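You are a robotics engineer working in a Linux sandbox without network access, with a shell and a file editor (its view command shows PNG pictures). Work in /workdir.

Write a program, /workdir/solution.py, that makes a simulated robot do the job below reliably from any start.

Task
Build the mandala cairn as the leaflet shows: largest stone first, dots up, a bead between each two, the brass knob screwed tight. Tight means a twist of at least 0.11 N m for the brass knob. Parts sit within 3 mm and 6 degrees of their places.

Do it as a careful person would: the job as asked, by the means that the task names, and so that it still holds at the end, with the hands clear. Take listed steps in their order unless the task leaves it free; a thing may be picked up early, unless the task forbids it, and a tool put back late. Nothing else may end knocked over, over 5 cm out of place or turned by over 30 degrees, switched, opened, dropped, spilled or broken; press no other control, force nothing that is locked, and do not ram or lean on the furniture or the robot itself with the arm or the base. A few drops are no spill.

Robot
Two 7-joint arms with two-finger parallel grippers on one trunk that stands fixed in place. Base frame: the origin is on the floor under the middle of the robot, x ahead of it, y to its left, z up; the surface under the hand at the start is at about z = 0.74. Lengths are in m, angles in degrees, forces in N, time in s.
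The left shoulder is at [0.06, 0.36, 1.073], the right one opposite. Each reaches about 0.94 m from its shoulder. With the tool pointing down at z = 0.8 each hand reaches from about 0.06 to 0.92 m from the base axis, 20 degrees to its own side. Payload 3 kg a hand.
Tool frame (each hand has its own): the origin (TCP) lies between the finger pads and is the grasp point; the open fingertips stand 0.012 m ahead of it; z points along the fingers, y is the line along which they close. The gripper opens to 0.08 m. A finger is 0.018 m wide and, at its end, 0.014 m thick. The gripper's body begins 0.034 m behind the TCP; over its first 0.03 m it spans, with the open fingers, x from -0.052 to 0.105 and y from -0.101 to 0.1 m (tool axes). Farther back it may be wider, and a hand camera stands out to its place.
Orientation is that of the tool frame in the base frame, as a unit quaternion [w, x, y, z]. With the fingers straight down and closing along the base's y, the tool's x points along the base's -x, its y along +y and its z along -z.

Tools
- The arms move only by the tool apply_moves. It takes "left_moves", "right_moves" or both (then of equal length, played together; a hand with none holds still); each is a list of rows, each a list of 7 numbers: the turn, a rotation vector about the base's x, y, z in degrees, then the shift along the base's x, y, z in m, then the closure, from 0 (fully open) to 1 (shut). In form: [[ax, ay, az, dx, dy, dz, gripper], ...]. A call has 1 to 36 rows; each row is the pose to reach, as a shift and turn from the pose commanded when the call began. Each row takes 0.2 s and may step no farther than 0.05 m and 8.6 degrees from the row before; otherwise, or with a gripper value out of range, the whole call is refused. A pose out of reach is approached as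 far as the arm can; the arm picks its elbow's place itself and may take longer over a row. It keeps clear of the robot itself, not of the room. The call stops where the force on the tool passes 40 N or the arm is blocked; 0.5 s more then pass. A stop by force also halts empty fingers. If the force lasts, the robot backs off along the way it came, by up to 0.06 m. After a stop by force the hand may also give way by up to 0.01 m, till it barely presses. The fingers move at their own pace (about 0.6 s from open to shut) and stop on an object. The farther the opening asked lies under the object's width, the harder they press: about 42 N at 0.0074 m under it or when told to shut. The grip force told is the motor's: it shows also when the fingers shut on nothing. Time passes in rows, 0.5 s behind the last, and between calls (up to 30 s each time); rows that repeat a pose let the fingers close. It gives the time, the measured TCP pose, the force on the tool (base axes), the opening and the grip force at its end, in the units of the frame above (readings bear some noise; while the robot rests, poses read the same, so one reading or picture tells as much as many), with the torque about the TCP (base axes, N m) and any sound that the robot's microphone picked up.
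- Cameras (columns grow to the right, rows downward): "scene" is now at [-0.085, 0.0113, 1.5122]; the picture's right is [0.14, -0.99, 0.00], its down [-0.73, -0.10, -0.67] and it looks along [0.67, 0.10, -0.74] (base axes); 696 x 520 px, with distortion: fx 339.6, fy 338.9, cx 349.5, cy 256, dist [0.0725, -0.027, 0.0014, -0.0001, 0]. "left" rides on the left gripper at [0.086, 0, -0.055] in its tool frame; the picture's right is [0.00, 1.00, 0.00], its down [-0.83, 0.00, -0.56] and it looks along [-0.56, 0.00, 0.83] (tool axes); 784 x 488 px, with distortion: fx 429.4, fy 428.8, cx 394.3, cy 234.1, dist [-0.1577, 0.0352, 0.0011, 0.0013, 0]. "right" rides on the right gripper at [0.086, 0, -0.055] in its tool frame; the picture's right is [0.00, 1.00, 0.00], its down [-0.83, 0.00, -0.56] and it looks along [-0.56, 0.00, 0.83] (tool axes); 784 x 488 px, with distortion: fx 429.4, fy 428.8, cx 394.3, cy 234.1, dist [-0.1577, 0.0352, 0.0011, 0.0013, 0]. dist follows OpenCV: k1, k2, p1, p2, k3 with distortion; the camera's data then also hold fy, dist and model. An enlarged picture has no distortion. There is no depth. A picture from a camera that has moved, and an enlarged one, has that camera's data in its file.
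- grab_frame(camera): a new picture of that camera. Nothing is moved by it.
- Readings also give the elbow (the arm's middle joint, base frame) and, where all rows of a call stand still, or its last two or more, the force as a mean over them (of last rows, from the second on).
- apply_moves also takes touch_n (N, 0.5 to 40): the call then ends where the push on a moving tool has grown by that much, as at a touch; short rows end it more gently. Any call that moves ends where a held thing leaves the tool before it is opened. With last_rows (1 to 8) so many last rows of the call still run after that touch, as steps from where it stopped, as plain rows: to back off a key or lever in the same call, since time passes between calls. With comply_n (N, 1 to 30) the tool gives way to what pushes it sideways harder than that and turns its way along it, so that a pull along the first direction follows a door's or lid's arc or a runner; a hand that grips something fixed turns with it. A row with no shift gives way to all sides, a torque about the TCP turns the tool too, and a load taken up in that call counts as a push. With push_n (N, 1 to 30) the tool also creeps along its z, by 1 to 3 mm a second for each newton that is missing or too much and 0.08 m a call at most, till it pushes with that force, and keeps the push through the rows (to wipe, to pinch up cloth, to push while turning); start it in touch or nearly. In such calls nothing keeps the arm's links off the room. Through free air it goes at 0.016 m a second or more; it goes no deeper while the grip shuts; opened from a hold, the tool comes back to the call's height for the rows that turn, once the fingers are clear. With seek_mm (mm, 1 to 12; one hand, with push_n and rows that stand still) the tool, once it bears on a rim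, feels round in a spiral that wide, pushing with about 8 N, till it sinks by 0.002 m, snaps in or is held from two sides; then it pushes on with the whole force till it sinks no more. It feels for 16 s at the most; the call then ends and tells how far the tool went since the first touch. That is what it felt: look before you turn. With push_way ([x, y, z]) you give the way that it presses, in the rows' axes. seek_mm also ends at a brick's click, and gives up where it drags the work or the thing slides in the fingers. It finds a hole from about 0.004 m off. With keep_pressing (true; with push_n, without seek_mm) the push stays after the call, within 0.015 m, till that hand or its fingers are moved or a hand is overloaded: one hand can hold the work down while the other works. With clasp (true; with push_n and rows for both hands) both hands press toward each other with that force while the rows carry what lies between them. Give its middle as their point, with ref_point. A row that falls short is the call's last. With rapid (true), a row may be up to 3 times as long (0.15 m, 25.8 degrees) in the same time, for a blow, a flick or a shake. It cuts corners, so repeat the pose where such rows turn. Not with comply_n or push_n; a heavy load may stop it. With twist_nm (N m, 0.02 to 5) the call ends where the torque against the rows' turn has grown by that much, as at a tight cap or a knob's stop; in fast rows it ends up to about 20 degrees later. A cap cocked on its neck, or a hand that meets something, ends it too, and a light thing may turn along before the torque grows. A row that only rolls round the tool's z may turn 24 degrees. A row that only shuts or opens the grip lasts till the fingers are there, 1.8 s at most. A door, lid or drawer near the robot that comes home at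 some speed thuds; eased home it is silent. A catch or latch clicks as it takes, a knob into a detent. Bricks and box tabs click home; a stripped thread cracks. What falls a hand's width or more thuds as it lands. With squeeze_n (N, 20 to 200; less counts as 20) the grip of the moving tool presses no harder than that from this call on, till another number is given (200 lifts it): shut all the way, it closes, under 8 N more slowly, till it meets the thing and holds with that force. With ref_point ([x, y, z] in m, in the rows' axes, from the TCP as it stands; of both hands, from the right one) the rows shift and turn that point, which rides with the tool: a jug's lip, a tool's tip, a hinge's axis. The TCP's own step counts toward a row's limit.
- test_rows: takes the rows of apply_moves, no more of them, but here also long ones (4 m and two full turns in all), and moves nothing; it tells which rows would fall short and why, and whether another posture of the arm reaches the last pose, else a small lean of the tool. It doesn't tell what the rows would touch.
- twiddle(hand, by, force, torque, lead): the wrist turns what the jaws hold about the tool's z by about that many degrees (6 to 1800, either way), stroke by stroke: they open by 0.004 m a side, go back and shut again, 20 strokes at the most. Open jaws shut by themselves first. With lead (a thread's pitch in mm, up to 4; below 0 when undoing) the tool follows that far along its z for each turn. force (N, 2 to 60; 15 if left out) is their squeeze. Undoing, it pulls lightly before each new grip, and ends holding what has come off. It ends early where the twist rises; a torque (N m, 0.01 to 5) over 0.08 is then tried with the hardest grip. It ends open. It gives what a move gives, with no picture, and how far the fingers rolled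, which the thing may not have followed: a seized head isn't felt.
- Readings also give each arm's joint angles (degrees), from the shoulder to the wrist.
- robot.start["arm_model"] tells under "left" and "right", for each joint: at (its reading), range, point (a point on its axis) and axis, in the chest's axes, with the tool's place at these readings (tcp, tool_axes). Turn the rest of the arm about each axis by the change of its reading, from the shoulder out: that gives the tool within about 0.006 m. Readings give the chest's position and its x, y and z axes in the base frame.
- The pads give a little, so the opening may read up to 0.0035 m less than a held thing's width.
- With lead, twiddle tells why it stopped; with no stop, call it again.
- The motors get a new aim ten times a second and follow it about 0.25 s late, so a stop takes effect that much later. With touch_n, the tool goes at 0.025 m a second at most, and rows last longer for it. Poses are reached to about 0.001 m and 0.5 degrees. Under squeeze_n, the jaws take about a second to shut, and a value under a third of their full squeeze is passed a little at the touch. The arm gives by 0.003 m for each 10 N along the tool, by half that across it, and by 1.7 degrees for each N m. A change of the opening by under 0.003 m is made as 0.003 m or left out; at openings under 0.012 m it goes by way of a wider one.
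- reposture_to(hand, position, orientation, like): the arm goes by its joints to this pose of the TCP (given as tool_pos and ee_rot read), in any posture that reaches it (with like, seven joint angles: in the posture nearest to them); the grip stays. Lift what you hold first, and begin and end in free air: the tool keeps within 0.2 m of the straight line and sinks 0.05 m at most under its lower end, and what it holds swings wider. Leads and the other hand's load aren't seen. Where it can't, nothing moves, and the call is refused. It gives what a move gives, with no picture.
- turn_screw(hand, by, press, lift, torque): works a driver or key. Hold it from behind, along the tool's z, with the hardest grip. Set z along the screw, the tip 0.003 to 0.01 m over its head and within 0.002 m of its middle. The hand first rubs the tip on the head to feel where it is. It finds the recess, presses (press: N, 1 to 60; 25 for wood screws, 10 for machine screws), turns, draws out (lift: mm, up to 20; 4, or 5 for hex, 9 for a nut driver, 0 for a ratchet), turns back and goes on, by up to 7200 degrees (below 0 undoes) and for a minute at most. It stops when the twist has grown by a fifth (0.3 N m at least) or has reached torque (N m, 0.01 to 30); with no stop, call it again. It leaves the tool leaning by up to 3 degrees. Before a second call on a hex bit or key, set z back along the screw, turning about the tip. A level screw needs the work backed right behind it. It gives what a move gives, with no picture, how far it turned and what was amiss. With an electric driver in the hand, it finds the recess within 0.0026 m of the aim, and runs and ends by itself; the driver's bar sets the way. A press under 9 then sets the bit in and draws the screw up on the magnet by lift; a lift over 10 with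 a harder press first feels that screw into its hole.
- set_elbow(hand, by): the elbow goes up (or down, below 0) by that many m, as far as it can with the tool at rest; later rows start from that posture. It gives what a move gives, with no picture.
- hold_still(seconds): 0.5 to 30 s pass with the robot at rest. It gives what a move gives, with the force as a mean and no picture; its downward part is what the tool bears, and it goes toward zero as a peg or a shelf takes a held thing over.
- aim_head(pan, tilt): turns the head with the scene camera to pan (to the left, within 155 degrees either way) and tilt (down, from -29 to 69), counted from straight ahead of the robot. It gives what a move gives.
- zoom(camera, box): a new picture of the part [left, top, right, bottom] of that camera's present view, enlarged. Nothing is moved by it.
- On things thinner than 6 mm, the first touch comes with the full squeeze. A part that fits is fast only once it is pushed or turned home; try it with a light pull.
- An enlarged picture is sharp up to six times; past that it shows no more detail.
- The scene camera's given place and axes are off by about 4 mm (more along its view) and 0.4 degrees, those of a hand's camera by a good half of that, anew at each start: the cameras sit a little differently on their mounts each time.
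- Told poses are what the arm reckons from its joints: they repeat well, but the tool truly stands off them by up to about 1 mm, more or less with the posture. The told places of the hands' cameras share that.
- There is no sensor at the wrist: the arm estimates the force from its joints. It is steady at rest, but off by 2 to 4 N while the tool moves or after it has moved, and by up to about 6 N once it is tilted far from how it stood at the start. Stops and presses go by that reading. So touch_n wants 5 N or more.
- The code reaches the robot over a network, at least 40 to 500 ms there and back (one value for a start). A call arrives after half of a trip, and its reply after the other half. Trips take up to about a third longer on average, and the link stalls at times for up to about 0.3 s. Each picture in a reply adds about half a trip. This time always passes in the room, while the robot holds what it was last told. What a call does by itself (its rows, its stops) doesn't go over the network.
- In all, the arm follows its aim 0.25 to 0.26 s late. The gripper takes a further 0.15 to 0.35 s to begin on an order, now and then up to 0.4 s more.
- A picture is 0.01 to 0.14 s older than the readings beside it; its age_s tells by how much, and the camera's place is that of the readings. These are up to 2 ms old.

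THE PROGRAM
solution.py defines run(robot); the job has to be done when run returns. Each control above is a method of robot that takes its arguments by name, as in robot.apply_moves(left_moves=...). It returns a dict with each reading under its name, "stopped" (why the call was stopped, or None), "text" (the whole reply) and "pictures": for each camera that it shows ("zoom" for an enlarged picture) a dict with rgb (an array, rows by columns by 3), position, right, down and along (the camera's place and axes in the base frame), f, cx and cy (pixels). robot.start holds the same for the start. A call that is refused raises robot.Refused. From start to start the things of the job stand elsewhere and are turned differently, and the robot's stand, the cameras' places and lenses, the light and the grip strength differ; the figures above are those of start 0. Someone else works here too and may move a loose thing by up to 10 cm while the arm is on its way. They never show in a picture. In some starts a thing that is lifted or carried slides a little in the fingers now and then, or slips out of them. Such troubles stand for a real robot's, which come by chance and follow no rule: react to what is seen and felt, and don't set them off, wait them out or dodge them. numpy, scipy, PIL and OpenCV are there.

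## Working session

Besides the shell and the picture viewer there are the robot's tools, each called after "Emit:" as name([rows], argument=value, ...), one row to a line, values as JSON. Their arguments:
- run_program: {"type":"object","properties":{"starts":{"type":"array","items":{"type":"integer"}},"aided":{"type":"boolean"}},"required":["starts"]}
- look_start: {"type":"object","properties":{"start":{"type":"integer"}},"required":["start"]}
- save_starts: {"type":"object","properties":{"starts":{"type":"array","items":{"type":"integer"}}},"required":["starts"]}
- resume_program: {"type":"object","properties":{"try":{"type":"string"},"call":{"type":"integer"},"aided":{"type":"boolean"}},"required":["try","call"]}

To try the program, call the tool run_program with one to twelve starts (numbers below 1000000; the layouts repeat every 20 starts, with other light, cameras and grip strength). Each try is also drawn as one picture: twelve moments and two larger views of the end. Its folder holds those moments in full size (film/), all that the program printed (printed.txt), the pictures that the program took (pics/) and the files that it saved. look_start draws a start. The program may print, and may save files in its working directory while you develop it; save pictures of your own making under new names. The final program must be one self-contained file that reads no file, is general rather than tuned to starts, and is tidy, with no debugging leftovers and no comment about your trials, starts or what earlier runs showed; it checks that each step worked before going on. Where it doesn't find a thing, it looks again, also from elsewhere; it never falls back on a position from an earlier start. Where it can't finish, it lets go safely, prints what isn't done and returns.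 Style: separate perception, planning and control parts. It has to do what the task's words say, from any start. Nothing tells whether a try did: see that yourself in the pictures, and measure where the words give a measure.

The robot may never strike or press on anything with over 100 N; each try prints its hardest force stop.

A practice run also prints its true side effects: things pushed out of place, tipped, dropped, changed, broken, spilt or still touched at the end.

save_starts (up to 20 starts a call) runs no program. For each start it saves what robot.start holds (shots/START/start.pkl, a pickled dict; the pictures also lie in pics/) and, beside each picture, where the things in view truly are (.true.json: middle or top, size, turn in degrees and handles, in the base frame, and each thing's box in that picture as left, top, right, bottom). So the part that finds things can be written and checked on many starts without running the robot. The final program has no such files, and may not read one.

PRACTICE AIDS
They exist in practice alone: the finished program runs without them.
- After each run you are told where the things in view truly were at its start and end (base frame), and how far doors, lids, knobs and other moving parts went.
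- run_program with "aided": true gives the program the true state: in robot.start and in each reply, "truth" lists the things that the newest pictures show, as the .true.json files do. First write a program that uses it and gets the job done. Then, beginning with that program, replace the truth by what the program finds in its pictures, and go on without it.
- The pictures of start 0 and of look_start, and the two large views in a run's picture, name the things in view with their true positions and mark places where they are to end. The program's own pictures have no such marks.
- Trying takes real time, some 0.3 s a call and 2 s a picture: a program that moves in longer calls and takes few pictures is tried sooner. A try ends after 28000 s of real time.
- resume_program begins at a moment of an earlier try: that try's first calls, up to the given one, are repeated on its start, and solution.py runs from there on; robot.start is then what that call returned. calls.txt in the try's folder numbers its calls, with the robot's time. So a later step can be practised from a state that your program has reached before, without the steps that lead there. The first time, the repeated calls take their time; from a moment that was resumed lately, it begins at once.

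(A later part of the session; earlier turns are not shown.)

```bash
cd /workdir; cp keep/v4_final.py solution.py; ls runs/043_start13 runs/043_start13/film; cat runs/043_start13/debug.txt | cut -c1-220 | tail -120
```

```text
runs/043_start13:
calls.txt
debug.txt
film
film.png
pics
printed.txt
solution.py

runs/043_start13/film:
00_0s.png
01_47s.png
02_94s.png
03_190s.png
04_295s.png
05_450s.png
06_560s.png
07_569s.png
08_577s.png
09_591s.png
10_600s.png
11_608s.png
 311.0 suspects 0.94 right [ 0.455 -0.058  0.758]
 316.2 examined [ 0.455 -0.058  0.758] [ 0.4554 -0.0562  0.7588] tilt 1 way 68
 316.2 take teal stone [ 0.455 -0.056  0.759] 75 with right yaw 75 lean 0 opening 0.073 width 0.049 room 0.011
 323.4 rod [0.5634 0.0099 0.9065]
 338.3 foot support 0.8653846153846154
 338.3 held teal stone [ 0.6 -0.   5.6] at [0.5639 0.0091 0.9349] yaw 0.2 abs 1.3 tilt 1.1 support 0.86 gap 0.0486
 344.0 in [0.5635 0.0107 0.8756] short 0.0001 F [0.1, 0.7, 0.0]
 344.0 held teal stone [0.6 0.1 5.6] at [0.5633 0.0101 0.8703] yaw 0.4 abs 1.4 tilt 0.5 support 0.88 gap 0.0486
 349.0 seated teal stone [ 0.9  0.1 -1.3] yaw 0.7 support 0.92
 349.0 ## the teal stone is on the rod
 349.0 left joints [1.2, -26.5, 6.6, 153.4, 3.4, 53.5, 5.1] [-0.008, 0.352, 1.392]
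 349.0 right joints [36.4, 17.2, -2.9, 113.3, 0.9, 49.8, -57.1] [0.201, -0.261, 1.3499]
 353.4 left joints [1.2, -26.5, 6.6, 153.4, 3.4, 53.5, 5.1] [-0.008, 0.352, 1.392]
 353.4 right joints [22.2, -26.6, -11.5, 153.2, -6.7, 52.9, 16.0] [0.002, -0.401, 1.3921]
 353.4 take bead [0.61  0.21  0.756] -0 with left yaw -62 lean 0 opening 0.046 width 0.022 room 0.046
 359.9 rod [0.563  0.009  0.9061]
 372.8 ## SPOIL bead beside the foot
 377.0 heard: thud
 378.8 ## dropped on purpose
 382.9 seated bead [-0.2 -1.1 -2.4] yaw 0.0 support 0.48
 386.1 rod [0.5631 0.0093 0.9066]
 388.2 seated bead [-1.1 -1.   3.6] yaw -0.0 support 0.54
 388.2 ## the bead is not on the rod
 388.2 left joints [12.6, 16.3, 20.4, 116.0, -7.5, 48.9, -52.4] [0.213, 0.296, 1.355]
 388.2 right joints [22.2, -26.4, -11.4, 153.1, -6.7, 52.9, 15.9] [0.0031, -0.401, 1.3921]
 392.7 left joints [-2.0, -26.8, 9.9, 153.5, 5.4, 53.3, 3.5] [-0.009, 0.3429, 1.3919]
 392.7 right joints [22.1, -26.4, -11.4, 153.1, -6.7, 52.9, 15.9] [0.0031, -0.401, 1.3921]
 392.7 suspects 0.85 left [0.556 0.105 0.757] 0.87 left [0.587 0.108 0.757] 0.10 left [0.552 0.105 0.761] 0.10 left [0.585 0.106 0.761] 0.27 right [ 0.48  -0.265  0.761] 0.07 right [ 0.521 -0.065  0.761]
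 399.9 examined [0.587 0.108 0.757] [0.5871 0.108  0.757 ] tilt 2 way -37
 399.9 take bead [0.587 0.108 0.757] -1 with left yaw -150 lean -25 opening 0.046 width 0.022 room 0.004
 399.9 ## the bead has to be laid right first
 413.0 ## the fingers met something over the bead
 417.2 left joints [-4.7, 23.5, 27.8, 103.7, 9.2, 71.1, -131.9] [0.2549, 0.3379, 1.334]
 422.4 left UNWOUND [4.0, -26.6, 3.8, 153.6, 2.1, 53.0, 6.0] [-0.008, 0.359, 1.392] None
 422.4 right joints [22.1, -26.4, -11.3, 153.1, -6.6, 52.9, 15.9] [0.0031, -0.401, 1.3921]
 422.4 left joints [4.0, -26.6, 3.8, 153.6, 2.1, 53.0, 6.0] [-0.008, 0.359, 1.392]
 422.4 right joints [22.1, -26.4, -11.3, 153.1, -6.6, 52.9, 15.9] [0.0031, -0.401, 1.3921]
 422.4 suspects 0.86 left [0.555 0.106 0.757] 0.80 left [0.587 0.108 0.757] 0.10 left [0.552 0.105 0.761] 0.10 left [0.585 0.108 0.761] 0.27 right [ 0.48  -0.265  0.761] 0.08 right [ 0.519 -0.07   0.761]
 428.4 examined [0.555 0.106 0.757] [0.5556 0.105  0.7569] tilt 1 way -36
 428.4 take bead [0.556 0.105 0.757] -0 with left yaw -120 lean -25 opening 0.046 width 0.022 room -0.001
 428.4 ## the bead has to be laid right first
 440.5 ## the fingers met something over the bead
 444.7 left joints [6.8, 11.2, 14.5, 120.3, 26.4, 55.9, -115.0] [0.196, 0.323, 1.367]
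 444.7 right joints [22.1, -26.4, -11.3, 153.1, -6.6, 52.9, 15.9] [0.0031, -0.401, 1.3921]
 451.6 left joints [-12.2, -28.2, 20.0, 153.5, 11.7, 53.5, -1.5] [-0.013, 0.3151, 1.3881]
 451.6 right joints [22.1, -26.4, -11.3, 153.1, -6.6, 52.9, 15.8] [0.0031, -0.401, 1.3921]
 451.6 suspects 0.85 left [0.555 0.106 0.757] 0.83 left [0.587 0.108 0.757] 0.10 left [0.555 0.108 0.761] 0.10 left [0.585 0.106 0.761] 0.27 right [ 0.48  -0.265  0.761] 0.20 right [ 0.47  -0.187  0.761]
 457.2 examined [0.555 0.106 0.757] [0.5562 0.1048 0.7561] tilt 1 way -57
 457.2 take bead [0.556 0.105 0.757] 0 with left yaw -120 lean -25 opening 0.046 width 0.022 room -0.001
 457.2 ## the bead has to be laid right first
 469.2 ## the fingers met something over the bead
 473.4 left joints [-11.7, 13.1, 33.9, 120.4, 21.8, 54.6, -112.4] [0.205, 0.3429, 1.3649]
 478.1 left UNWOUND [4.2, -26.6, 3.5, 153.6, 2.0, 52.9, 6.0] [-0.0081, 0.3601, 1.392] None
 478.1 right joints [22.0, -26.4, -11.3, 153.1, -6.6, 52.9, 15.9] [0.0029, -0.4, 1.392]
 478.1 left joints [4.2, -26.6, 3.5, 153.6, 2.0, 52.9, 6.0] [-0.0081, 0.3601, 1.392]
 478.1 right joints [22.0, -26.4, -11.3, 153.1, -6.6, 52.9, 15.9] [0.0029, -0.4, 1.392]
 478.1 suspects 0.85 left [0.555 0.105 0.757] 0.88 left [0.587 0.108 0.757] 0.10 left [0.554 0.108 0.761] 0.11 left [0.575 0.118 0.761] 0.27 right [ 0.48  -0.265  0.761] 0.08 right [ 0.521 -0.074  0.761]
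 484.0 examined [0.587 0.108 0.757] [0.5873 0.1079 0.7566] tilt 1 way -40
 484.0 take bead [0.587 0.108 0.757] -1 with left yaw -150 lean -25 opening 0.046 width 0.022 room 0.004
 484.0 ## the bead has to be laid right first
 497.6 ## the fingers met something over the bead
 501.9 left joints [1.6, 22.5, 20.5, 103.4, 12.5, 71.5, -134.0] [0.2507, 0.326, 1.335]
 501.9 right joints [22.0, -26.4, -11.2, 153.1, -6.6, 52.9, 15.9] [0.0029, -0.4, 1.392]
 509.9 left joints [-16.1, -28.7, 23.9, 153.2, 13.8, 54.5, -3.2] [-0.013, 0.304, 1.3861]
 509.9 right joints [22.0, -26.4, -11.2, 153.1, -6.5, 52.9, 15.9] [0.0029, -0.4, 1.392]
 509.9 suspects 0.91 left [0.555 0.105 0.757] 0.87 left [0.587 0.108 0.757] 0.10 left [0.557 0.109 0.761] 0.10 left [0.585 0.106 0.761] 0.27 right [ 0.48  -0.265  0.761] 0.09 right [ 0.519 -0.082  0.761]
 515.6 examined [0.555 0.105 0.757] [0.5562 0.105  0.7559] tilt 1 way -66
 515.6 take bead [0.556 0.105 0.757] 0 with left yaw -120 lean -25 opening 0.046 width 0.022 room -0.001
 515.6 ## the bead has to be laid right first
 545.2 release [0.453 0.129 0.767] [ 0.37  0.21 -0.91] tilt 0 short 0.0073 [-85.7, -40.6, 135.8, 145.6, 42.6, 2.9, 45.4]
 549.8 left joints [-34.0, -41.3, 77.6, 150.8, 29.6, 34.9, 48.8] [-0.0571, 0.184, 1.322]
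 553.7 left UNWOUND [4.3, -26.6, 3.6, 153.8, 1.9, 52.7, 6.3] [-0.0079, 0.36, 1.3921] None
 553.7 right joints [22.0, -26.4, -11.1, 153.1, -6.5, 52.9, 15.8] [0.0029, -0.4, 1.392]
 553.7 left joints [4.3, -26.6, 3.6, 153.8, 1.9, 52.7, 6.3] [-0.0079, 0.36, 1.3921]
 553.7 right joints [22.0, -26.4, -11.1, 153.1, -6.5, 52.9, 15.8] [0.0029, -0.4, 1.392]
 553.7 ## the foot is not where it was
 553.7 left joints [4.3, -26.6, 3.6, 153.8, 1.9, 52.7, 6.3] [-0.0079, 0.36, 1.3921]
 553.7 right joints [22.0, -26.4, -11.1, 153.1, -6.5, 52.9, 15.8] [0.0029, -0.4, 1.392]
 561.1 ## the cairn's foot is not to be seen
 562.8 left joints [4.2, -26.7, 3.7, 153.7, 1.9, 52.7, 6.4] [-0.0079, 0.36, 1.3921]
 562.8 right joints [22.0, -26.4, -11.1, 153.1, -6.5, 52.9, 15.8] [0.0029, -0.4, 1.392]
 562.8 left joints [4.2, -26.7, 3.7, 153.7, 1.9, 52.7, 6.4] [-0.0079, 0.36, 1.3921]
 562.8 right joints [22.0, -26.4, -11.1, 153.1, -6.5, 52.9, 15.8] [0.0029, -0.4, 1.392]
 562.8 ## the foot is not where it was
 562.8 left joints [4.2, -26.7, 3.7, 153.7, 1.9, 52.7, 6.4] [-0.0079, 0.36, 1.3921]
 562.8 right joints [22.0, -26.4, -11.1, 153.1, -6.5, 52.9, 15.8] [0.0029, -0.4, 1.392]
 570.1 ## the cairn's foot is not to be seen
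 571.8 left joints [4.2, -26.7, 3.7, 153.7, 1.9, 52.7, 6.4] [-0.0079, 0.36, 1.3921]
 571.8 right joints [22.0, -26.4, -11.1, 153.1, -6.5, 52.9, 15.8] [0.0029, -0.4, 1.392]
 571.8 ## the foot is not where it was
 571.8 left joints [4.2, -26.7, 3.7, 153.7, 1.9, 52.7, 6.4] [-0.0079, 0.36, 1.3921]
 571.8 right joints [22.0, -26.4, -11.1, 153.1, -6.5, 52.9, 15.8] [0.0029, -0.4, 1.392]
 578.4 ## the cairn's foot is not to be seen
 580.1 left joints [4.2, -26.7, 3.7, 153.7, 1.9, 52.7, 6.4] [-0.0079, 0.36, 1.3921]
 580.1 right joints [22.0, -26.4, -11.1, 153.1, -6.5, 52.9, 15.8] [0.0029, -0.4, 1.392]
 580.1 left joints [4.2, -26.7, 3.7, 153.7, 1.9, 52.7, 6.4] [-0.0079, 0.36, 1.3921]
 580.1 right joints [22.0, -26.4, -11.1, 153.1, -6.5, 52.9, 15.8] [0.0029, -0.4, 1.392]
 580.1 ## the foot is not where it was
 580.1 left joints [4.2, -26.7, 3.7, 153.7, 1.9, 52.7, 6.4] [-0.0079, 0.36, 1.3921]
 580.1 right joints [22.0, -26.4, -11.1, 153.1, -6.5, 52.9, 15.8] [0.0029, -0.4, 1.392]
 587.4 ## the cairn's foot is not to be seen
 589.1 left joints [4.2, -26.7, 3.7, 153.7, 1.9, 52.7, 6.4] [-0.0079, 0.36, 1.3921]
 589.1 right joints [22.0, -26.4, -11.1, 153.1, -6.5, 52.9, 15.8] [0.0029, -0.4, 1.392]
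 589.1 left joints [4.2, -26.7, 3.7, 153.7, 1.9, 52.7, 6.4] [-0.0079, 0.36, 1.3921]
 589.1 right joints [22.0, -26.4, -11.1, 153.1, -6.5, 52.9, 15.8] [0.0029, -0.4, 1.392]
 589.1 ## the foot is not where it was
 589.1 left joints [4.2, -26.7, 3.7, 153.7, 1.9, 52.7, 6.4] [-0.0079, 0.36, 1.3921]
 589.1 right joints [22.0, -26.4, -11.1, 153.1, -6.5, 52.9, 15.8] [0.0029, -0.4, 1.392]
 596.1 ## the cairn's foot is not to be seen
 597.8 left joints [4.2, -26.7, 3.7, 153.7, 1.9, 52.7, 6.4] [-0.0079, 0.36, 1.3921]
 597.8 right joints [22.0, -26.4, -11.1, 153.1, -6.5, 52.9, 15.8] [0.0029, -0.4, 1.392]
 597.8 left joints [4.2, -26.7, 3.7, 153.7, 1.9, 52.7, 6.4] [-0.0079, 0.36, 1.3921]
 597.8 right joints [22.0, -26.4, -11.1, 153.1, -6.5, 52.9, 15.8] [0.0029, -0.4, 1.392]
 597.8 ## the foot is not where it was
 597.8 left joints [4.2, -26.7, 3.7, 153.7, 1.9, 52.7, 6.4] [-0.0079, 0.36, 1.3921]
 597.8 right joints [22.0, -26.4, -11.1, 153.1, -6.5, 52.9, 15.8] [0.0029, -0.4, 1.392]
 604.8 ## the cairn's foot is not to be seen
 606.5 ## giving up: the bead could not be put on the rod; not done: adding the bead, adding the purple stone, adding the bead, adding the red stone, adding the brass knob, tightening the knob
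 607.9 left joints [4.2, -26.7, 3.7, 153.7, 1.9, 52.7, 6.4] [-0.0079, 0.36, 1.3921]
 607.9 right joints [22.0, -26.4, -11.1, 153.1, -6.5, 52.9, 15.8] [0.0029, -0.4, 1.392]
```

```bash
cd /workdir; head -60 runs/043_start13/debug.txt | cut -c1-200; ls runs/043_start13/pics | tail -60 | tr '\n' ' '; awk '{print}' runs/043_start13/calls.txt | sed -n '1,5p'; grep -n "" runs/043_start13/calls.txt | awk '$0 ~ / 5[1-5][0-9]\.[0-9]/' | cut -c1-160 | head -70
```

```text
   0.0 left joints [9.3, -19.2, 8.3, 140.3, 3.2, 58.8, 15.6] [0.0318, 0.3529, 1.3978]
   0.0 right joints [5.5, 4.4, -1.9, 119.1, 0.2, 56.5, 3.5] [0.167, -0.352, 1.382]
  10.0 rod [0.5633 0.0092 0.9062]
  11.8 foot [0.5633 0.0092 0.7632] 88.5 close 90.0
  11.8 left joints [18.4, 16.0, 14.2, 115.8, -5.0, 48.7, -56.2] [0.2089, 0.2891, 1.3551]
  11.8 right joints [9.2, -25.9, 2.7, 153.2, 1.5, 52.7, 10.6] [-0.0039, -0.3659, 1.3929]
  16.9 take blue stone [0.522 0.195 0.759] 24 with left yaw 24 lean 0 opening 0.080 width 0.056 room 0.034
  24.8 rod [0.5632 0.0091 0.906 ]
  39.8 ## MISTURN -12
  45.3 foot support 0.8695652173913043
  45.3 held blue stone [0.  0.  5.5] at [0.5638 0.009  0.9338] yaw 0.1 abs 0.1 tilt 0.9 support 0.84 gap 0.0558
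  51.0 in [0.5627 0.0092 0.8749] short -0.0001 F [0.5, -1.0, 0.2]
  51.0 held blue stone [0.  0.1 5.6] at [0.5627 0.0097 0.8692] yaw 0.3 abs -0.2 tilt 0.1 support 0.90 gap 0.0558
  57.3 seated blue stone [-0.   0.1 -1.7] yaw -11.7 support 0.90
  57.3 ## the blue stone does not show in line with the foot
  67.2 pinch [0.0054 0.0278 0.0069] 0.0524 [0.9, 2.6, 1.1] [-0.6, 39.3, 28.3, 116.5, 49.4, 29.6, -124.8]
  72.6 left joints [-4.9, 11.9, 33.0, 125.4, 53.0, 37.0, -104.9] [0.1959, 0.3268, 1.3679]
  77.4 left UNWOUND [4.2, -26.7, 3.5, 153.9, 2.0, 52.6, 6.2] [-0.0089, 0.3601, 1.3921] None
  77.4 right joints [8.6, -25.9, 1.9, 153.2, 1.1, 52.7, 9.6] [-0.0041, -0.3672, 1.3931]
  84.7 rod [0.5631 0.0091 0.9061]
  86.7 foot [0.5631 0.0091 0.7631] 90.0 close 90.1
  87.8 seated blue stone [ 0.5 -0.8 -1.7] yaw 0.2 support 0.92
  87.8 ## the blue stone is on the rod
  87.8 left joints [16.9, 16.1, 15.9, 115.9, -6.1, 49.1, -53.4] [0.2099, 0.2912, 1.355]
  87.8 right joints [8.6, -25.9, 1.9, 153.2, 1.0, 52.7, 9.6] [-0.0041, -0.3672, 1.3931]
  92.4 take bead [0.494 0.29  0.756] -1 with left yaw -54 lean 0 opening 0.046 width 0.022 room 0.027
  98.7 rod [0.5632 0.009  0.9063]
 112.1 ## SPOIL bead beside the foot
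 117.4 heard: thud
 119.2 ## dropped on purpose
 123.4 seated bead [ 1.1  1.  -3.1] yaw -0.0 support 0.55
 126.7 rod [0.5631 0.0094 0.9065]
 128.5 seated bead [-0.8  1.  -3.3] yaw 0.0 support 0.51
 128.5 ## the bead is not on the rod
 128.5 left joints [14.2, 16.3, 18.7, 115.9, -6.8, 48.8, -53.2] [0.2119, 0.2939, 1.3539]
 128.5 right joints [8.6, -25.9, 2.0, 153.2, 1.1, 52.7, 9.6] [-0.0031, -0.3669, 1.3929]
 132.9 left joints [1.1, -26.6, 6.6, 153.4, 3.5, 53.5, 5.1] [-0.008, 0.352, 1.392]
 132.9 right joints [8.6, -25.9, 2.0, 153.2, 1.1, 52.7, 9.6] [-0.0041, -0.3669, 1.3929]
 132.9 suspects 0.91 left [0.61  0.21  0.756] 0.82 left [0.555 0.105 0.756] 0.09 left [0.552 0.103 0.76 ] 0.20 left [0.608 0.208 0.76 ] 0.98 right [ 0.604 -0.182  0.756] 0.19 right [ 0.591 -0.181  0.7
 132.9 left joints [1.1, -26.6, 6.6, 153.4, 3.5, 53.5, 5.1] [-0.008, 0.352, 1.392]
 132.9 right joints [8.6, -25.9, 2.0, 153.2, 1.1, 52.7, 9.6] [-0.0041, -0.3669, 1.3929]
 137.0 examined [ 0.604 -0.182  0.756] [ 0.6038 -0.1816  0.757 ] tilt 2 way 24
 137.0 take bead [ 0.604 -0.182  0.756] -2 with right yaw 60 lean 0 opening 0.046 width 0.022 room 0.028
 144.1 rod [0.5633 0.0098 0.9071]
 160.6 foot support 0.7575757575757576
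 160.6 held bead [ 0.  -0.1  9.1] at [0.563  0.0107 0.9316] yaw -0.0 abs -0.4 tilt 0.7 support 0.99 gap 0.0211
 166.2 in [0.5635 0.0098 0.8756] short -0.0005 F [1.9, 0.5, 0.3]
 166.2 held bead [-0.  -0.   9.1] at [0.5636 0.01   0.8666] yaw -0.0 abs 0.5 tilt 0.9 support 0.83 gap 0.0211
 170.9 seated bead [ 0.2 -0.9  1.9] yaw 0.0 support 0.88
 170.9 ## the bead is on the rod
 170.9 ## SPOIL flip
 170.9 left joints [1.2, -26.5, 6.7, 153.4, 3.4, 53.5, 5.1] [-0.008, 0.352, 1.392]
 170.9 right joints [17.1, 17.9, 17.4, 113.4, -6.9, 49.8, -51.9] [0.2169, -0.286, 1.35]
 175.4 ## the teal stone has to be laid right first
 217.5 release [ 0.453 -0.04   0.805] [ 0.17  0.98 -0.09] tilt 70 short 0.0004 [28.1, 35.5, -7.7, 139.0, 121.3, 85.9, 7.3]
 223.1 left joints [1.1, -26.5, 6.6, 153.4, 3.4, 53.5, 5.1] [-0.008, 0.352, 1.392]
 223.1 right joints [26.7, -2.8, -12.1, 154.4, 109.3, 73.8, 26.5] [0.126, -0.346, 1.3929]
 231.7 take teal stone [ 0.449 -0.052  0.759] 75 with right yaw 75 lean 0 opening 0.073 width 0.049 room 0.014
 239.6 rod [0.5632 0.01   0.9064]
 244.8 ## the teal stone shows no dots
474_scene.json 474_scene.png 476_left.json 476_left.png 477_right.json 477_right.png 479_scene.json 479_scene.png 481_scene.json 481_scene.png 483_scene.json 483_scene.png 485_scene.json 485_scene.png 487_left.json 487_left.png 489_scene.json 489_scene.png 491_scene.json 491_scene.png 493_scene.json 493_scene.png 495_scene.json 495_scene.png 497_left.json 497_left.png 498_right.json 498_right.png 500_scene.json 500_scene.png 502_scene.json 502_scene.png 504_scene.json 504_scene.png 506_scene.json 506_scene.png 508_left.json 508_left.png 509_right.json 509_right.png 511_scene.json 511_scene.png 513_scene.json 513_scene.png 515_scene.json 515_scene.png 517_scene.json 517_scene.png 519_left.json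 519_left.png 520_right.json 520_right.png 522_scene.json 522_scene.png 524_scene.json 524_scene.png 526_scene.json 526_scene.png 528_scene.json 528_scene.png 1 1.5 s apply_moves
2 2.5 s apply_moves
3 2.6 s grab_frame
4 3.0 s grab_frame
5 5.5 s apply_moves
388:388 510.0 s grab_frame
389:389 510.9 s grab_frame
390:390 512.9 s apply_moves
391:391 514.1 s apply_moves
392:392 514.1 s zoom
393:393 515.6 s apply_moves
394:394 515.7 s zoom
395:395 519.4 s apply_moves
396:396 520.8 s apply_moves
397:397 522.2 s apply_moves
398:398 523.6 s apply_moves
399:399 525.8 s apply_moves
400:400 526.9 s apply_moves
401:401 529.6 s apply_moves
402:402 531.6 s apply_moves
403:403 533.0 s apply_moves
404:404 534.2 s apply_moves
405:405 535.6 s apply_moves
406:406 537.0 s apply_moves
407:407 538.4 s apply_moves
408:408 539.8 s apply_moves
409:409 541.0 s apply_moves
410:410 542.4 s apply_moves
411:411 543.4 s apply_moves
412:412 545.2 s apply_moves
413:413 547.0 s apply_moves
414:414 548.4 s apply_moves
415:415 549.8 s apply_moves
416:416 551.0 s apply_moves
417:417 553.7 s reposture_to
418:418 553.8 s grab_frame
419:419 554.6 s grab_frame
420:420 555.9 s aim_head
421:421 556.0 s grab_frame
422:422 557.6 s aim_head
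423:423 557.7 s grab_frame
424:424 559.4 s aim_head
425:425 559.5 s grab_frame
```

View /workdir/runs/043_start13/film.png

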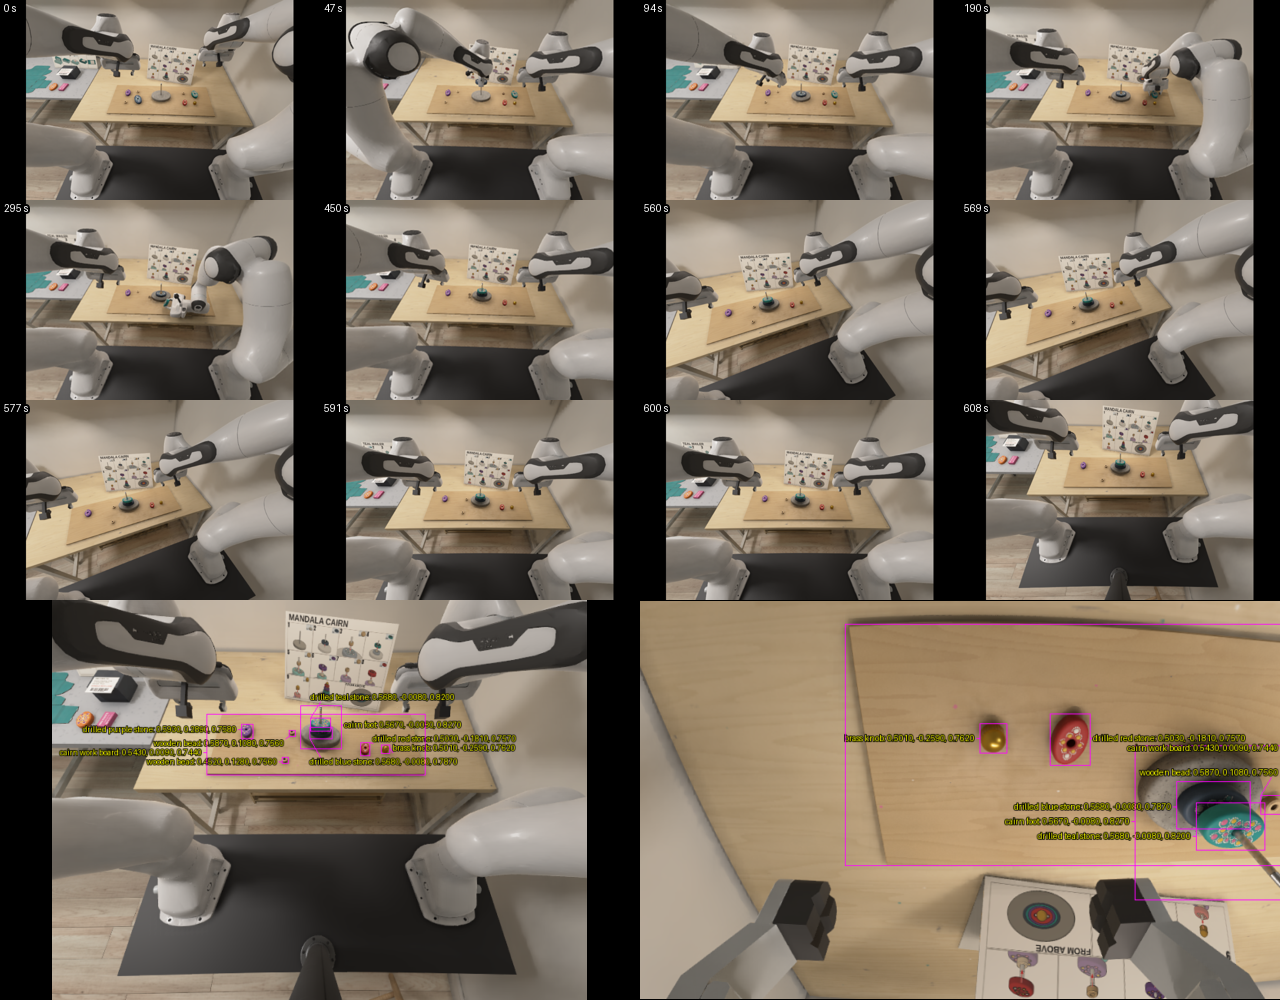

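```bash
cd /workdir; grep -l "foot is not where" runs/*/printed.txt; echo; cat runs/043_start36/debug.txt | grep -v " joints " | cut -c1-200 | tail -50; echo; grep -v " joints " runs/043_start15/debug.txt | cut -c1-200 | grep -A14 -i "misturn" | tail -70
```

```text
runs/014_start35/printed.txt
runs/014_start46/printed.txt
runs/019_start1/printed.txt
runs/043_start13/printed.txt

1030.4 foot support 1.0
1030.4 held bead [1.  0.  8.1] at [0.4622 0.0099 0.9311] yaw 0.0 abs 0.4 tilt 0.2 support 0.96 gap 0.0211
1036.9 in [0.4627 0.0086 0.878 ] short 0.0002 F [-0.6, -1.9, 3.6]
1036.9 held bead [0.9 0.  8.2] at [0.4627 0.0098 0.8697] yaw 0.0 abs 0.3 tilt 1.5 support 0.82 gap 0.0211
1042.4 seated bead [-0.3  1.3  1.7] yaw -0.0 support 0.87
1042.4 ## the bead is on the rod
1047.8 take red stone [ 0.403 -0.181  0.757] -8 with right yaw -8 lean 0 opening 0.059 width 0.035 room 0.051
1056.3 rod [0.4624 0.0107 0.9059]
1073.0 ## MISTURN 7
1079.3 foot support 0.9122807017543859
1079.3 held red stone [ 1.2 -0.1  7.1] at [0.4624 0.0097 0.933 ] yaw 0.3 abs 5.2 tilt 0.8 support 0.86 gap 0.0341
1085.1 in [0.4623 0.0116 0.8925] short 0.0000 F [-2.1, 0.3, 2.1]
1085.1 held red stone [ 1.3 -0.1  7.2] at [0.4626 0.0105 0.8855] yaw 0.1 abs 5.1 tilt 0.5 support 0.80 gap 0.0341
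1092.0 seated red stone [ 0.4 -0.3 -0.3] yaw 10.8 support 0.89
1092.0 ## the red stone does not show in line with the foot
1111.8 pinch [ 0.0015 -0.0079  0.0065] 0.0344 [-2.7, 0.8, 3.5] [16.0, 21.1, 10.1, 132.3, 92.2, 62.3, 28.1]
1133.7 rod [0.4623 0.0107 0.9057]
1136.2 foot [0.4623 0.0107 0.7627] 90.0 close 90.4
1137.9 seated red stone [-0.8 -0.3 -0.1] yaw 5.3 support 0.95
1137.9 ## the red stone is on the rod
1137.9 ## SPOIL flip
1143.5 ## the brass knob has to be laid right first
1173.8 release [ 0.352 -0.109  0.787] [ 0.16  0.89 -0.42] tilt 90 short 0.0004 [10.4, 21.9, 9.9, 156.8, 119.9, 60.8, -0.5]
1188.2 ## no brass knob is to be seen where a hand can take it
1191.0 suspects 0.76 right [ 0.355 -0.101  0.762]
1197.9 examined [ 0.355 -0.101  0.762] [ 0.3533 -0.105   0.7619] tilt 89 way -99
1197.9 take brass knob [ 0.353 -0.105  0.762] -9 with right yaw 81 lean 0 opening 0.049 width 0.025 room 0.037
1197.9 ## the brass knob has to be laid right first
1237.8 release [ 0.352 -0.109  0.787] [ 0.16  0.89 -0.42] tilt 24 short -0.0001 [20.6, 21.6, 0.7, 157.1, 120.7, 63.9, 1.2]
1253.0 suspects 1.06 right [ 0.352 -0.117  0.761]
1255.8 ELBOW OUT right apply_moves 0.054 [25.4, -37.5, 0.6, 170.1, 0.7, 47.6, -6.5] [0.3288, -0.2291, 0.9677]
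1257.0 ELBOW OUT right apply_moves 0.051 [28.2, -33.9, 0.3, 169.9, 0.4, 44.2, -11.5] [0.3287, -0.214, 0.9554]
1259.1 ELBOW OUT right apply_moves 0.061 [40.7, -34.7, 12.3, 169.8, 10.0, 44.8, 4.2] [0.2522, -0.1224, 0.9559]
1259.1 examined [ 0.352 -0.117  0.761] [ 0.3523 -0.1159  0.7622] tilt 1 way 27
1259.1 take brass knob [ 0.352 -0.116  0.762] 2 with right yaw -15 lean 0 opening 0.049 width 0.025 room 0.024
1272.5 rod [0.4624 0.0107 0.9056]
1297.6 foot support 0.9824561403508771
1297.6 held brass knob [ 0.7 -0.   2.1] at [0.4621 0.0095 0.9368] yaw 0.0 abs 0.0 tilt 1.0 support 1.00 gap 0.0245
1302.3 knob in [0.4627 0.0112 0.9195] depth 0.0012 F [-0.9, -0.3, 0.5]
1302.3 ## the knob caught on the rod
1307.0 rod [0.4624 0.0107 0.9057]
1310.1 held brass knob [ 0.7 -0.   2.1] at [0.4623 0.0116 0.9367] yaw 0.0 abs -0.1 tilt 0.4 support 1.00 gap 0.0245
1314.2 knob in [0.4624 0.0117 0.9199] depth 0.0009 F [0.3, 0.8, 1.8]
1314.2 ## the knob caught on the rod
1319.6 rod [0.4621 0.0106 0.9065]
1321.9 held brass knob [ 0.7 -0.   2.1] at [0.4618 0.0108 0.9377] yaw 0.0 abs 0.5 tilt 0.6 support 1.00 gap 0.0245
1326.7 knob in [0.462  0.011  0.9156] depth 0.0061 F [-0.1, -0.7, 5.4]
1339.9 seated brass knob [ 0.1  0.4 -1.5] yaw 0.0 support 0.98
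1339.9 ## the brass knob is on the rod
1339.9 ## giving up: enough; not done: turning the teal stone into line, tightening the knob

  47.5 ## MISTURN -12
  51.2 foot support 0.7872340425531915
  51.2 held blue stone [0.8 0.1 5.6] at [ 0.7135 -0.0903  0.9332] yaw 0.2 abs 0.2 tilt 0.4 support 0.92 gap 0.0559
  56.9 in [ 0.7124 -0.0918  0.8752] short 0.0003 F [0.0, -1.0, 1.1]
  56.9 held blue stone [0.8 0.2 5.6] at [ 0.7129 -0.0913  0.8696] yaw 0.4 abs 0.4 tilt 1.1 support 0.91 gap 0.0559
  62.8 seated blue stone [ 0.8 -1.2 -0.9] yaw -12.9 support 0.89
  62.8 ## the blue stone does not show in line with the foot
  72.1 pinch [0.0066 0.0285 0.0083] 0.0513 [0.3, -0.5, -1.0] [7.7, 66.5, 29.0, 68.1, 19.2, 45.2, -97.0]
  81.4 left UNWOUND [10.9, 2.4, 5.1, 123.7, -0.1, 53.6, 16.3] [0.1518, 0.335, 1.3851] None
  90.8 rod [ 0.7125 -0.0909  0.9065]
  95.3 foot [ 0.7125 -0.0909  0.7635] 89.9 close 89.9
  96.4 seated blue stone [ 0.2 -1.6 -1.5] yaw -0.1 support 0.95
  96.4 ## the blue stone is on the rod
 100.6 take bead [0.643 0.189 0.756] -1 with left yaw -58 lean 0 opening 0.046 width 0.022 room 0.025
 110.8 rod [ 0.7125 -0.0913  0.906 ]
--
 339.2 ## MISTURN 7
 340.5 foot support 0.9393939393939394
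 340.5 held teal stone [ 1.3 -0.1  6.2] at [ 0.7119 -0.0931  0.9334] yaw 25.7 abs -3.5 tilt 2.1 support 0.89 gap 0.0551
 342.3 held teal stone [ 1.3 -0.1  6.2] at [ 0.7122 -0.0912  0.9195] yaw 25.5 abs 0.9 tilt 0.2 support 0.88 gap 0.0551
 347.5 in [ 0.7135 -0.0909  0.8756] short 0.0002 F [-1.7, -3.0, 2.8]
 347.5 held teal stone [0.7 0.1 7.3] at [ 0.7135 -0.0912  0.8683] yaw 26.3 abs 2.6 tilt 1.9 support 0.85 gap 0.0545
 354.0 seated teal stone [-0.4  0.6 -1.8] yaw -3.7 support 0.85
 354.0 ## the teal stone does not show in line with the foot
 371.7 pinch [-0.0007 -0.0084  0.0061] 0.0486 [0.1, -5.7, 0.2] [4.8, 49.4, 5.4, 93.5, 84.0, 63.6, 40.4]
 390.9 rod [ 0.7125 -0.0923  0.9056]
 393.0 foot [ 0.7125 -0.0923  0.7626] 89.9 close 89.8
 394.1 seated teal stone [-0.5  0.7 -1. ] yaw 1.2 support 0.92
 394.1 ## the teal stone is on the rod
 398.4 take bead [0.694 0.035 0.756] 0 with left yaw -65 lean 0 opening 0.046 width 0.022 room 0.018
 408.6 rod [ 0.7121 -0.0915  0.9058]
--
 525.7 ## MISTURN -12
 529.9 foot support 0.7741935483870968
 529.9 held purple stone [0.8 0.1 7.4] at [ 0.7126 -0.0904  0.9326] yaw 0.4 abs 3.0 tilt 0.3 support 0.89 gap 0.0413
 535.4 in [ 0.7118 -0.0927  0.8754] short -0.0001 F [0.8, -0.9, -1.2]
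 535.4 held purple stone [0.9 0.2 7.4] at [ 0.7126 -0.0918  0.8678] yaw 0.7 abs 2.9 tilt 0.7 support 0.83 gap 0.0413
 541.2 seated purple stone [ 0.  -0.9 -1.6] yaw -9.4 support 0.96
 541.2 ## the purple stone does not show in line with the foot
 555.8 ## the left hand did not get to [ 0.714 -0.084  0.994]: None
 568.5 rod [ 0.7119 -0.0914  0.9058]
 573.1 foot [ 0.7119 -0.0914  0.7628] 89.8 close 89.8
 574.2 seated purple stone [ 0.5 -0.7 -0.6] yaw -9.6 support 0.97
 574.2 ## the purple stone does not show in line with the foot
 587.8 ## the left hand did not get to [ 0.713 -0.084  0.993]: None
 600.1 rod [ 0.712  -0.0914  0.9065]
 604.5 foot [ 0.712  -0.0914  0.7635] 89.8 close 89.9
--
 761.1 ## MISTURN 12
 763.6 foot support 0.8928571428571429
 763.6 held red stone [0.1 0.  7.9] at [ 0.7121 -0.0926  0.9323] yaw 0.5 abs 5.8 tilt 1.3 support 0.87 gap 0.0343
 768.2 in [ 0.7127 -0.0916  0.8941] short -0.0001 F [2.2, -1.7, -0.1]
 768.2 held red stone [0.2 0.  8. ] at [ 0.7125 -0.0918  0.886 ] yaw 0.5 abs 5.2 tilt 0.9 support 0.84 gap 0.0343
 774.0 seated red stone [ 0.2  0.6 -1.4] yaw 15.6 support 0.92
 774.0 ## the red stone does not show in line with the foot
 791.1 pinch [ 0.0026 -0.0083  0.0057] 0.0343 [0.3, -3.7, -1.9] [1.7, 51.6, 6.9, 79.8, 64.6, 80.5, 49.7]
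 808.2 rod [ 0.7123 -0.092   0.9066]
 810.1 foot [ 0.7123 -0.092   0.7636] 89.9 close 90.0
 811.2 seated red stone [ 0.   0.3 -1.7] yaw 5.9 support 0.88
 811.2 ## the red stone is on the rod
 811.2 ## SPOIL flip
 815.4 ## the brass knob has to be laid right first
 822.6 ELBOW OUT right apply_moves 0.057 [-20.6, 39.3, 25.5, 124.9, 53.0, -7.8, -78.1] [0.6425, -0.3718, 0.7661]
```

```bash
cd /workdir; cat dev/tools.py dev/lib.py | head -120; cat dev/askew.py | head -60
```

```text
import glob,pickle,json,os,sys,numpy as np,cv2,time
from PIL import Image
np.set_printoptions(precision=4,suppress=True,linewidth=170)
SRC=''.join(open(f).read() for f in sorted(glob.glob('/workdir/src/p*.py')))
exec(compile(SRC,'solution','exec'),globals())
def loadp(f):
    d=pickle.load(open(f,'rb')); l=d['last']; p=d['p']
    d['h']=h=min(('left','right'),key=lambda h:np.linalg.norm(np.array(l[h+'_tool_pos'])-p['position']))
    d['gap']=l[h+'_finger_gap']; return d
def loadpng(f):
    p=json.load(open(f[:-4]+'.json')); p['rgb']=np.array(Image.open(f).convert('RGB')); return p
def draw(view,items,crop=None,size=(600,400),text='',edges=None):
    pts=[]
    for shape,pose in items:
        P,N=(edges or edges_of)(shape,pose,view); pts.append(view.project(pose.apply(P)))
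    pts=np.vstack(pts) if pts else np.zeros((0,2))
    if crop is None or not len(pts): lo=np.zeros(2); s=min(size[0]/view.size[0],size[1]/view.size[1])
    else:
        c=(pts.min(0)+pts.max(0))/2; ext=np.ptp(pts,axis=0)*crop+4; s=min(size[0]/ext[0],size[1]/ext[1]); lo=c-np.array(size)/2/s
    im=cv2.warpAffine(view.rgb[:,:,::-1],np.array([[s,0,-lo[0]*s],[0,s,-lo[1]*s]]),size,flags=cv2.INTER_CUBIC)
    for u in (pts-lo)*s: cv2.circle(im,tuple(np.round(u*16).astype(int)),14,(0,255,0),-1,cv2.LINE_AA,4)
    cv2.putText(im,text,(3,14),0,0.45,(0,255,255),1); return im
def sheet(ims,cols,out='/workdir/pics/a.png'):
    ims=list(ims)
    while len(ims)%cols: ims.append(np.zeros_like(ims[0]))
    cv2.imwrite(out,np.vstack([np.hstack(ims[i:i+cols]) for i in range(0,len(ims),cols)]))
SH={'blue':BLUE,'teal':TEAL,'purple':PURPLE,'red':RED,'bead':BEAD,'knob':KNOB,'foot':FOOT}
def start_corr(s):
    d=pickle.load(open(f'/workdir/shots/{s}/start.pkl','rb'))
    return {h:camera_correction([d['pictures'][h]],d[h+'_finger_gap'])[0] for h in('left','right')}
def mkview(f,C):
    d=loadp(f); v=View(d['p'],C[d['h']]); tool=v.told@CAMERA_IN_TOOL.inverse(); hide_fingers(v,tool,d['gap']); return v,tool,d
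def hide_fingers(v,tool,gap): v.hidden=without_fingers(v,gap).hidden
def _hide(self,pts): self.hidden=self.without([pts]).hidden
View.hide=_hide
import numpy as np, pickle, cv2
from scipy.spatial.transform import Rotation as Rot
DOWN=np.array([[-1,0,0],[0,1,0],[0,0,-1.]])
def Rz(a): return Rot.from_euler('z',a,degrees=True).as_matrix()
def Ry(a): return Rot.from_euler('y',a,degrees=True).as_matrix()
def Rx(a): return Rot.from_euler('x',a,degrees=True).as_matrix()
class B:
    def __init__(s,robot):
        s.r=robot; s.last=robot.start; s.g={'left':0.,'right':0.}; s.n=0
        for h in s.g:
            if robot.start[h+'_gripper_force']>5: s.g[h]=1.
    def pose(s,h):
        q=s.last[h+'_ee_rot']
        return np.array(s.last[h+'_tool_pos']), Rot.from_quat([q[1],q[2],q[3],q[0]]).as_matrix()
    def call(s,name,**k):
        r=getattr(s.r,name)(**k)
        if 'left_tool_pos' in r: s.last=r
        return r
    def go(s,h,p=None,R=None,g=None,step=0.04,rstep=8,hold=1,**k):
        p0,R0=s.pose(h)
        p=p0 if p is None else np.array(p,float); R=R0 if R is None else R
        if g is not None: s.g[h]=g
        rv=Rot.from_matrix(R@R0.T).as_rotvec(degrees=True); d=p-p0
        n=int(max(1,np.ceil(np.linalg.norm(d)/step),np.ceil(np.linalg.norm(rv)/rstep)))
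        rows=[[*(rv*i/n),*(d*i/n),s.g[h]] for i in range(1,n+1)]
        rows+=[rows[-1]]*hold
        return s.call('apply_moves',**{h+'_moves':[[float(x) for x in r] for r in rows[:36]]},**k)
    def rel(s,h,d=(0,0,0),rv=(0,0,0),n=1,g=None,hold=0,**k):
        if g is not None: s.g[h]=g
        rows=[[*(np.array(rv)*i/n),*(np.array(d)*i/n),s.g[h]] for i in range(1,n+1)]
        rows+=[rows[-1]]*hold
        return s.call('apply_moves',**{h+'_moves':[[float(x) for x in r] for r in rows[:36]]},**k)
    def show(s,h,tag=''):
        r=s.last
        extra=[l[:300] for l in r['text'].split('\n') if not l.startswith(('stopped','left_','right_','chest','head pan','time','left joints','right joints','truth'))]
        print(tag,r['time'],r[h+'_tool_pos'],r[h+'_ee_rot'],'F',r[h+'_wrist_force'],'T',r[h+'_wrist_torque'],'gap',r[h+'_finger_gap'],r[h+'_gripper_force'],(r['stopped'] or '')[:90],extra)
    def pic(s,c,box=None,tag=''):
        r=s.r.grab_frame(camera=c) if box is None else s.r.zoom(camera=c,box=[int(b) for b in box])
        p=list(r['pictures'].values())[0]
        s.truth=r.get('truth')
        pickle.dump(dict(p=p,last={k:v for k,v in s.last.items() if k!='pictures'},truth=r.get('truth')),open(f'p{s.n:03d}_{tag}.pkl','wb')); s.n+=1
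        return p
def proj(p,X):
    X=np.atleast_2d(X)-p['position']
    x=X@p['right']/(X@p['along']); y=X@p['down']/(X@p['along'])
    if 'dist' in p:
        k1,k2,p1,p2,k3=p['dist']; r2=x*x+y*y; f=1+k1*r2+k2*r2**2+k3*r2**3
        x,y=x*f+2*p1*x*y+p2*(r2+2*x*x), y*f+p1*(r2+2*y*y)+2*p2*x*y
    return np.c_[p['f']*x+p['cx'],p.get('fy',p['f'])*y+p['cy']]
def truth_of(r):
    t=r['truth']
    return t['things'] if isinstance(t,dict) and 'things' in t else t
def find(T,n): return [t for t in T if n in t['name']]
def setup(b):
    b.cam={}; b.off={}
    for h in ('left','right'):
        p=b.pic(h,tag='init'); b.cam[h]=p
        pos,R=b.pose(h)
        b.off[h]=(R.T@(p['position']-pos),[R.T@p[k] for k in ('right','down','along')])
def zoomat(b,h,X,half,tag):
    pos,R=b.pose(h)
    c=dict(b.cam[h]); c['position']=pos+R@b.off[h][0]
    for k,v in zip(('right','down','along'),b.off[h][1]): c[k]=R@v
    u=proj(c,X)[0]; hv=half*488/784
    u=np.clip(u,[half,hv],[784-half,488-hv])
    return b.pic(h,[u[0]-half,u[1]-hv,u[0]+half,u[1]+hv],tag)


class Test(Builder):
    def get_bearings(self):
        super().get_bearings()
        self.rng = np.random.default_rng(int(abs(self.site.foot.p[0] * 1e5)))

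    def thread(self, seat):
        if seat.shape is not BEAD:
            by = self.rng.choice([-18, -11, -7, 7, 11, 18])
            self.say(f"MISTURN {by}")
            seat = Part(seat.shape, Pose(seat.pose.p, turn(UP, by) @ seat.pose.R))
        super().thread(seat)

    def add_part(self):
        if CAIRN[self.site.threaded] is KNOB:
            raise GiveUp("enough")
        super().add_part()


Builder = Test
```

```bash
cd /workdir; grep -v " joints " runs/043_start36/debug.txt | cut -c1-200 | grep -B3 -A12 "do not get round" | head -80; for r in 014_start35 014_start46 019_start1; do echo == $r; grep -B2 -A3 "foot is not where" runs/$r/printed.txt | head -12; done
```

```text
 245.0 held teal stone [ 0.1 -0.1  6.8] at [0.4628 0.011  0.8685] yaw 0.1 abs 2.1 tilt 1.1 support 0.87 gap 0.0487
 252.0 seated teal stone [ 0.4  0.6 -1.6] yaw -11.2 support 0.97
 252.0 ## the teal stone does not show in line with the foot
 252.0 ## the fingers do not get round the teal stone
 264.4 rod [0.4626 0.0107 0.9057]
 267.0 foot [0.4626 0.0107 0.7627] 90.0 close 90.2
 268.7 seated teal stone [ 0.4  0.2 -0.3] yaw -11.2 support 0.94
 268.7 ## the teal stone does not show in line with the foot
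 268.7 ## the fingers do not get round the teal stone
 282.5 rod [0.4623 0.0105 0.9063]
 284.9 foot [0.4623 0.0105 0.7633] 90.2 close 90.3
 286.5 seated teal stone [ 0.6  0.7 -1.7] yaw -11.4 support 0.98
 286.5 ## the teal stone does not show in line with the foot
 286.5 ## the fingers do not get round the teal stone
 290.9 right UNWOUND [12.7, -48.6, 1.8, 168.2, 1.8, 60.3, 12.9] [-0.1189, -0.3981, 1.3439] None
 297.9 rod [0.4626 0.0107 0.9056]
 300.4 foot [0.4626 0.0107 0.7626] 90.3 close 90.3
 302.1 seated teal stone [ 0.4  0.3 -0.6] yaw -11.5 support 0.97
 302.1 ## the teal stone is on the rod
 308.2 take bead [0.494 0.214 0.756] -0 with left yaw -59 lean 0 opening 0.046 width 0.022 room 0.037
 317.2 rod [0.4629 0.0091 0.9058]
 331.7 ## SPOIL bead beside the foot
 338.5 ## dropped on purpose
 343.1 seated bead [ 0.9 -1.1  1.1] yaw 0.0 support 0.54
 347.4 rod [0.4628 0.0094 0.9063]
 349.8 seated bead [ 1.  -1.1 -0. ] yaw 0.0 support 0.55
== 014_start35
 208.8 s  take purple stone [0.743 0.189 0.759] 5 with left yaw 5 opening 0.066 width 0.042 room 0.039
 232.8 s  rod [ 0.7219 -0.0918  0.9004] support 0.48
 232.8 s  the foot is not where it was
 255.0 s  rod [ 0.7226 -0.0922  0.8987] support 0.34
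 255.0 s  the foot is not where it was
 277.0 s  rod [ 0.7218 -0.0923  0.8975] support 0.33
 277.0 s  the foot is not where it was
 288.4 s  the rod's tip is not to be seen
 304.1 s  take purple stone [0.744 0.189 0.758] 5 with left yaw 5 opening 0.066 width 0.042 room 0.039
 327.6 s  rod [ 0.7215 -0.0915  0.8986] support 0.36
 327.6 s  the foot is not where it was
 349.8 s  rod [ 0.7224 -0.0922  0.8981] support 0.43
== 014_start46
 151.8 s  take purple stone [0.742 0.239 0.758] 5 with left yaw 5 opening 0.066 width 0.042 room 0.033
 169.8 s  rod [ 0.724  -0.0326  0.8967] support 0.28
 169.8 s  the foot is not where it was
 186.1 s  rod [ 0.7243 -0.0326  0.8959] support 0.38
 186.1 s  the foot is not where it was
 202.6 s  rod [ 0.7225 -0.0326  0.8998] support 0.40
 202.6 s  the foot is not where it was
 210.8 s  the rod's tip is not to be seen
 223.0 s  take purple stone [0.743 0.24  0.757] 5 with left yaw 5 opening 0.066 width 0.042 room 0.033
 240.8 s  rod [ 0.7242 -0.0325  0.8961] support 0.31
 240.8 s  the foot is not where it was
 257.0 s  rod [ 0.7248 -0.0326  0.8964] support 0.33
== 019_start1
 198.2 s  the teal stone sits askew
 211.8 s  the teal stone is on the rod
 215.1 s  the foot is not where it was
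 248.3 s  the bead is on the rod
 282.8 s  the purple stone is on the rod
 315.2 s  the bead is on the rod
```

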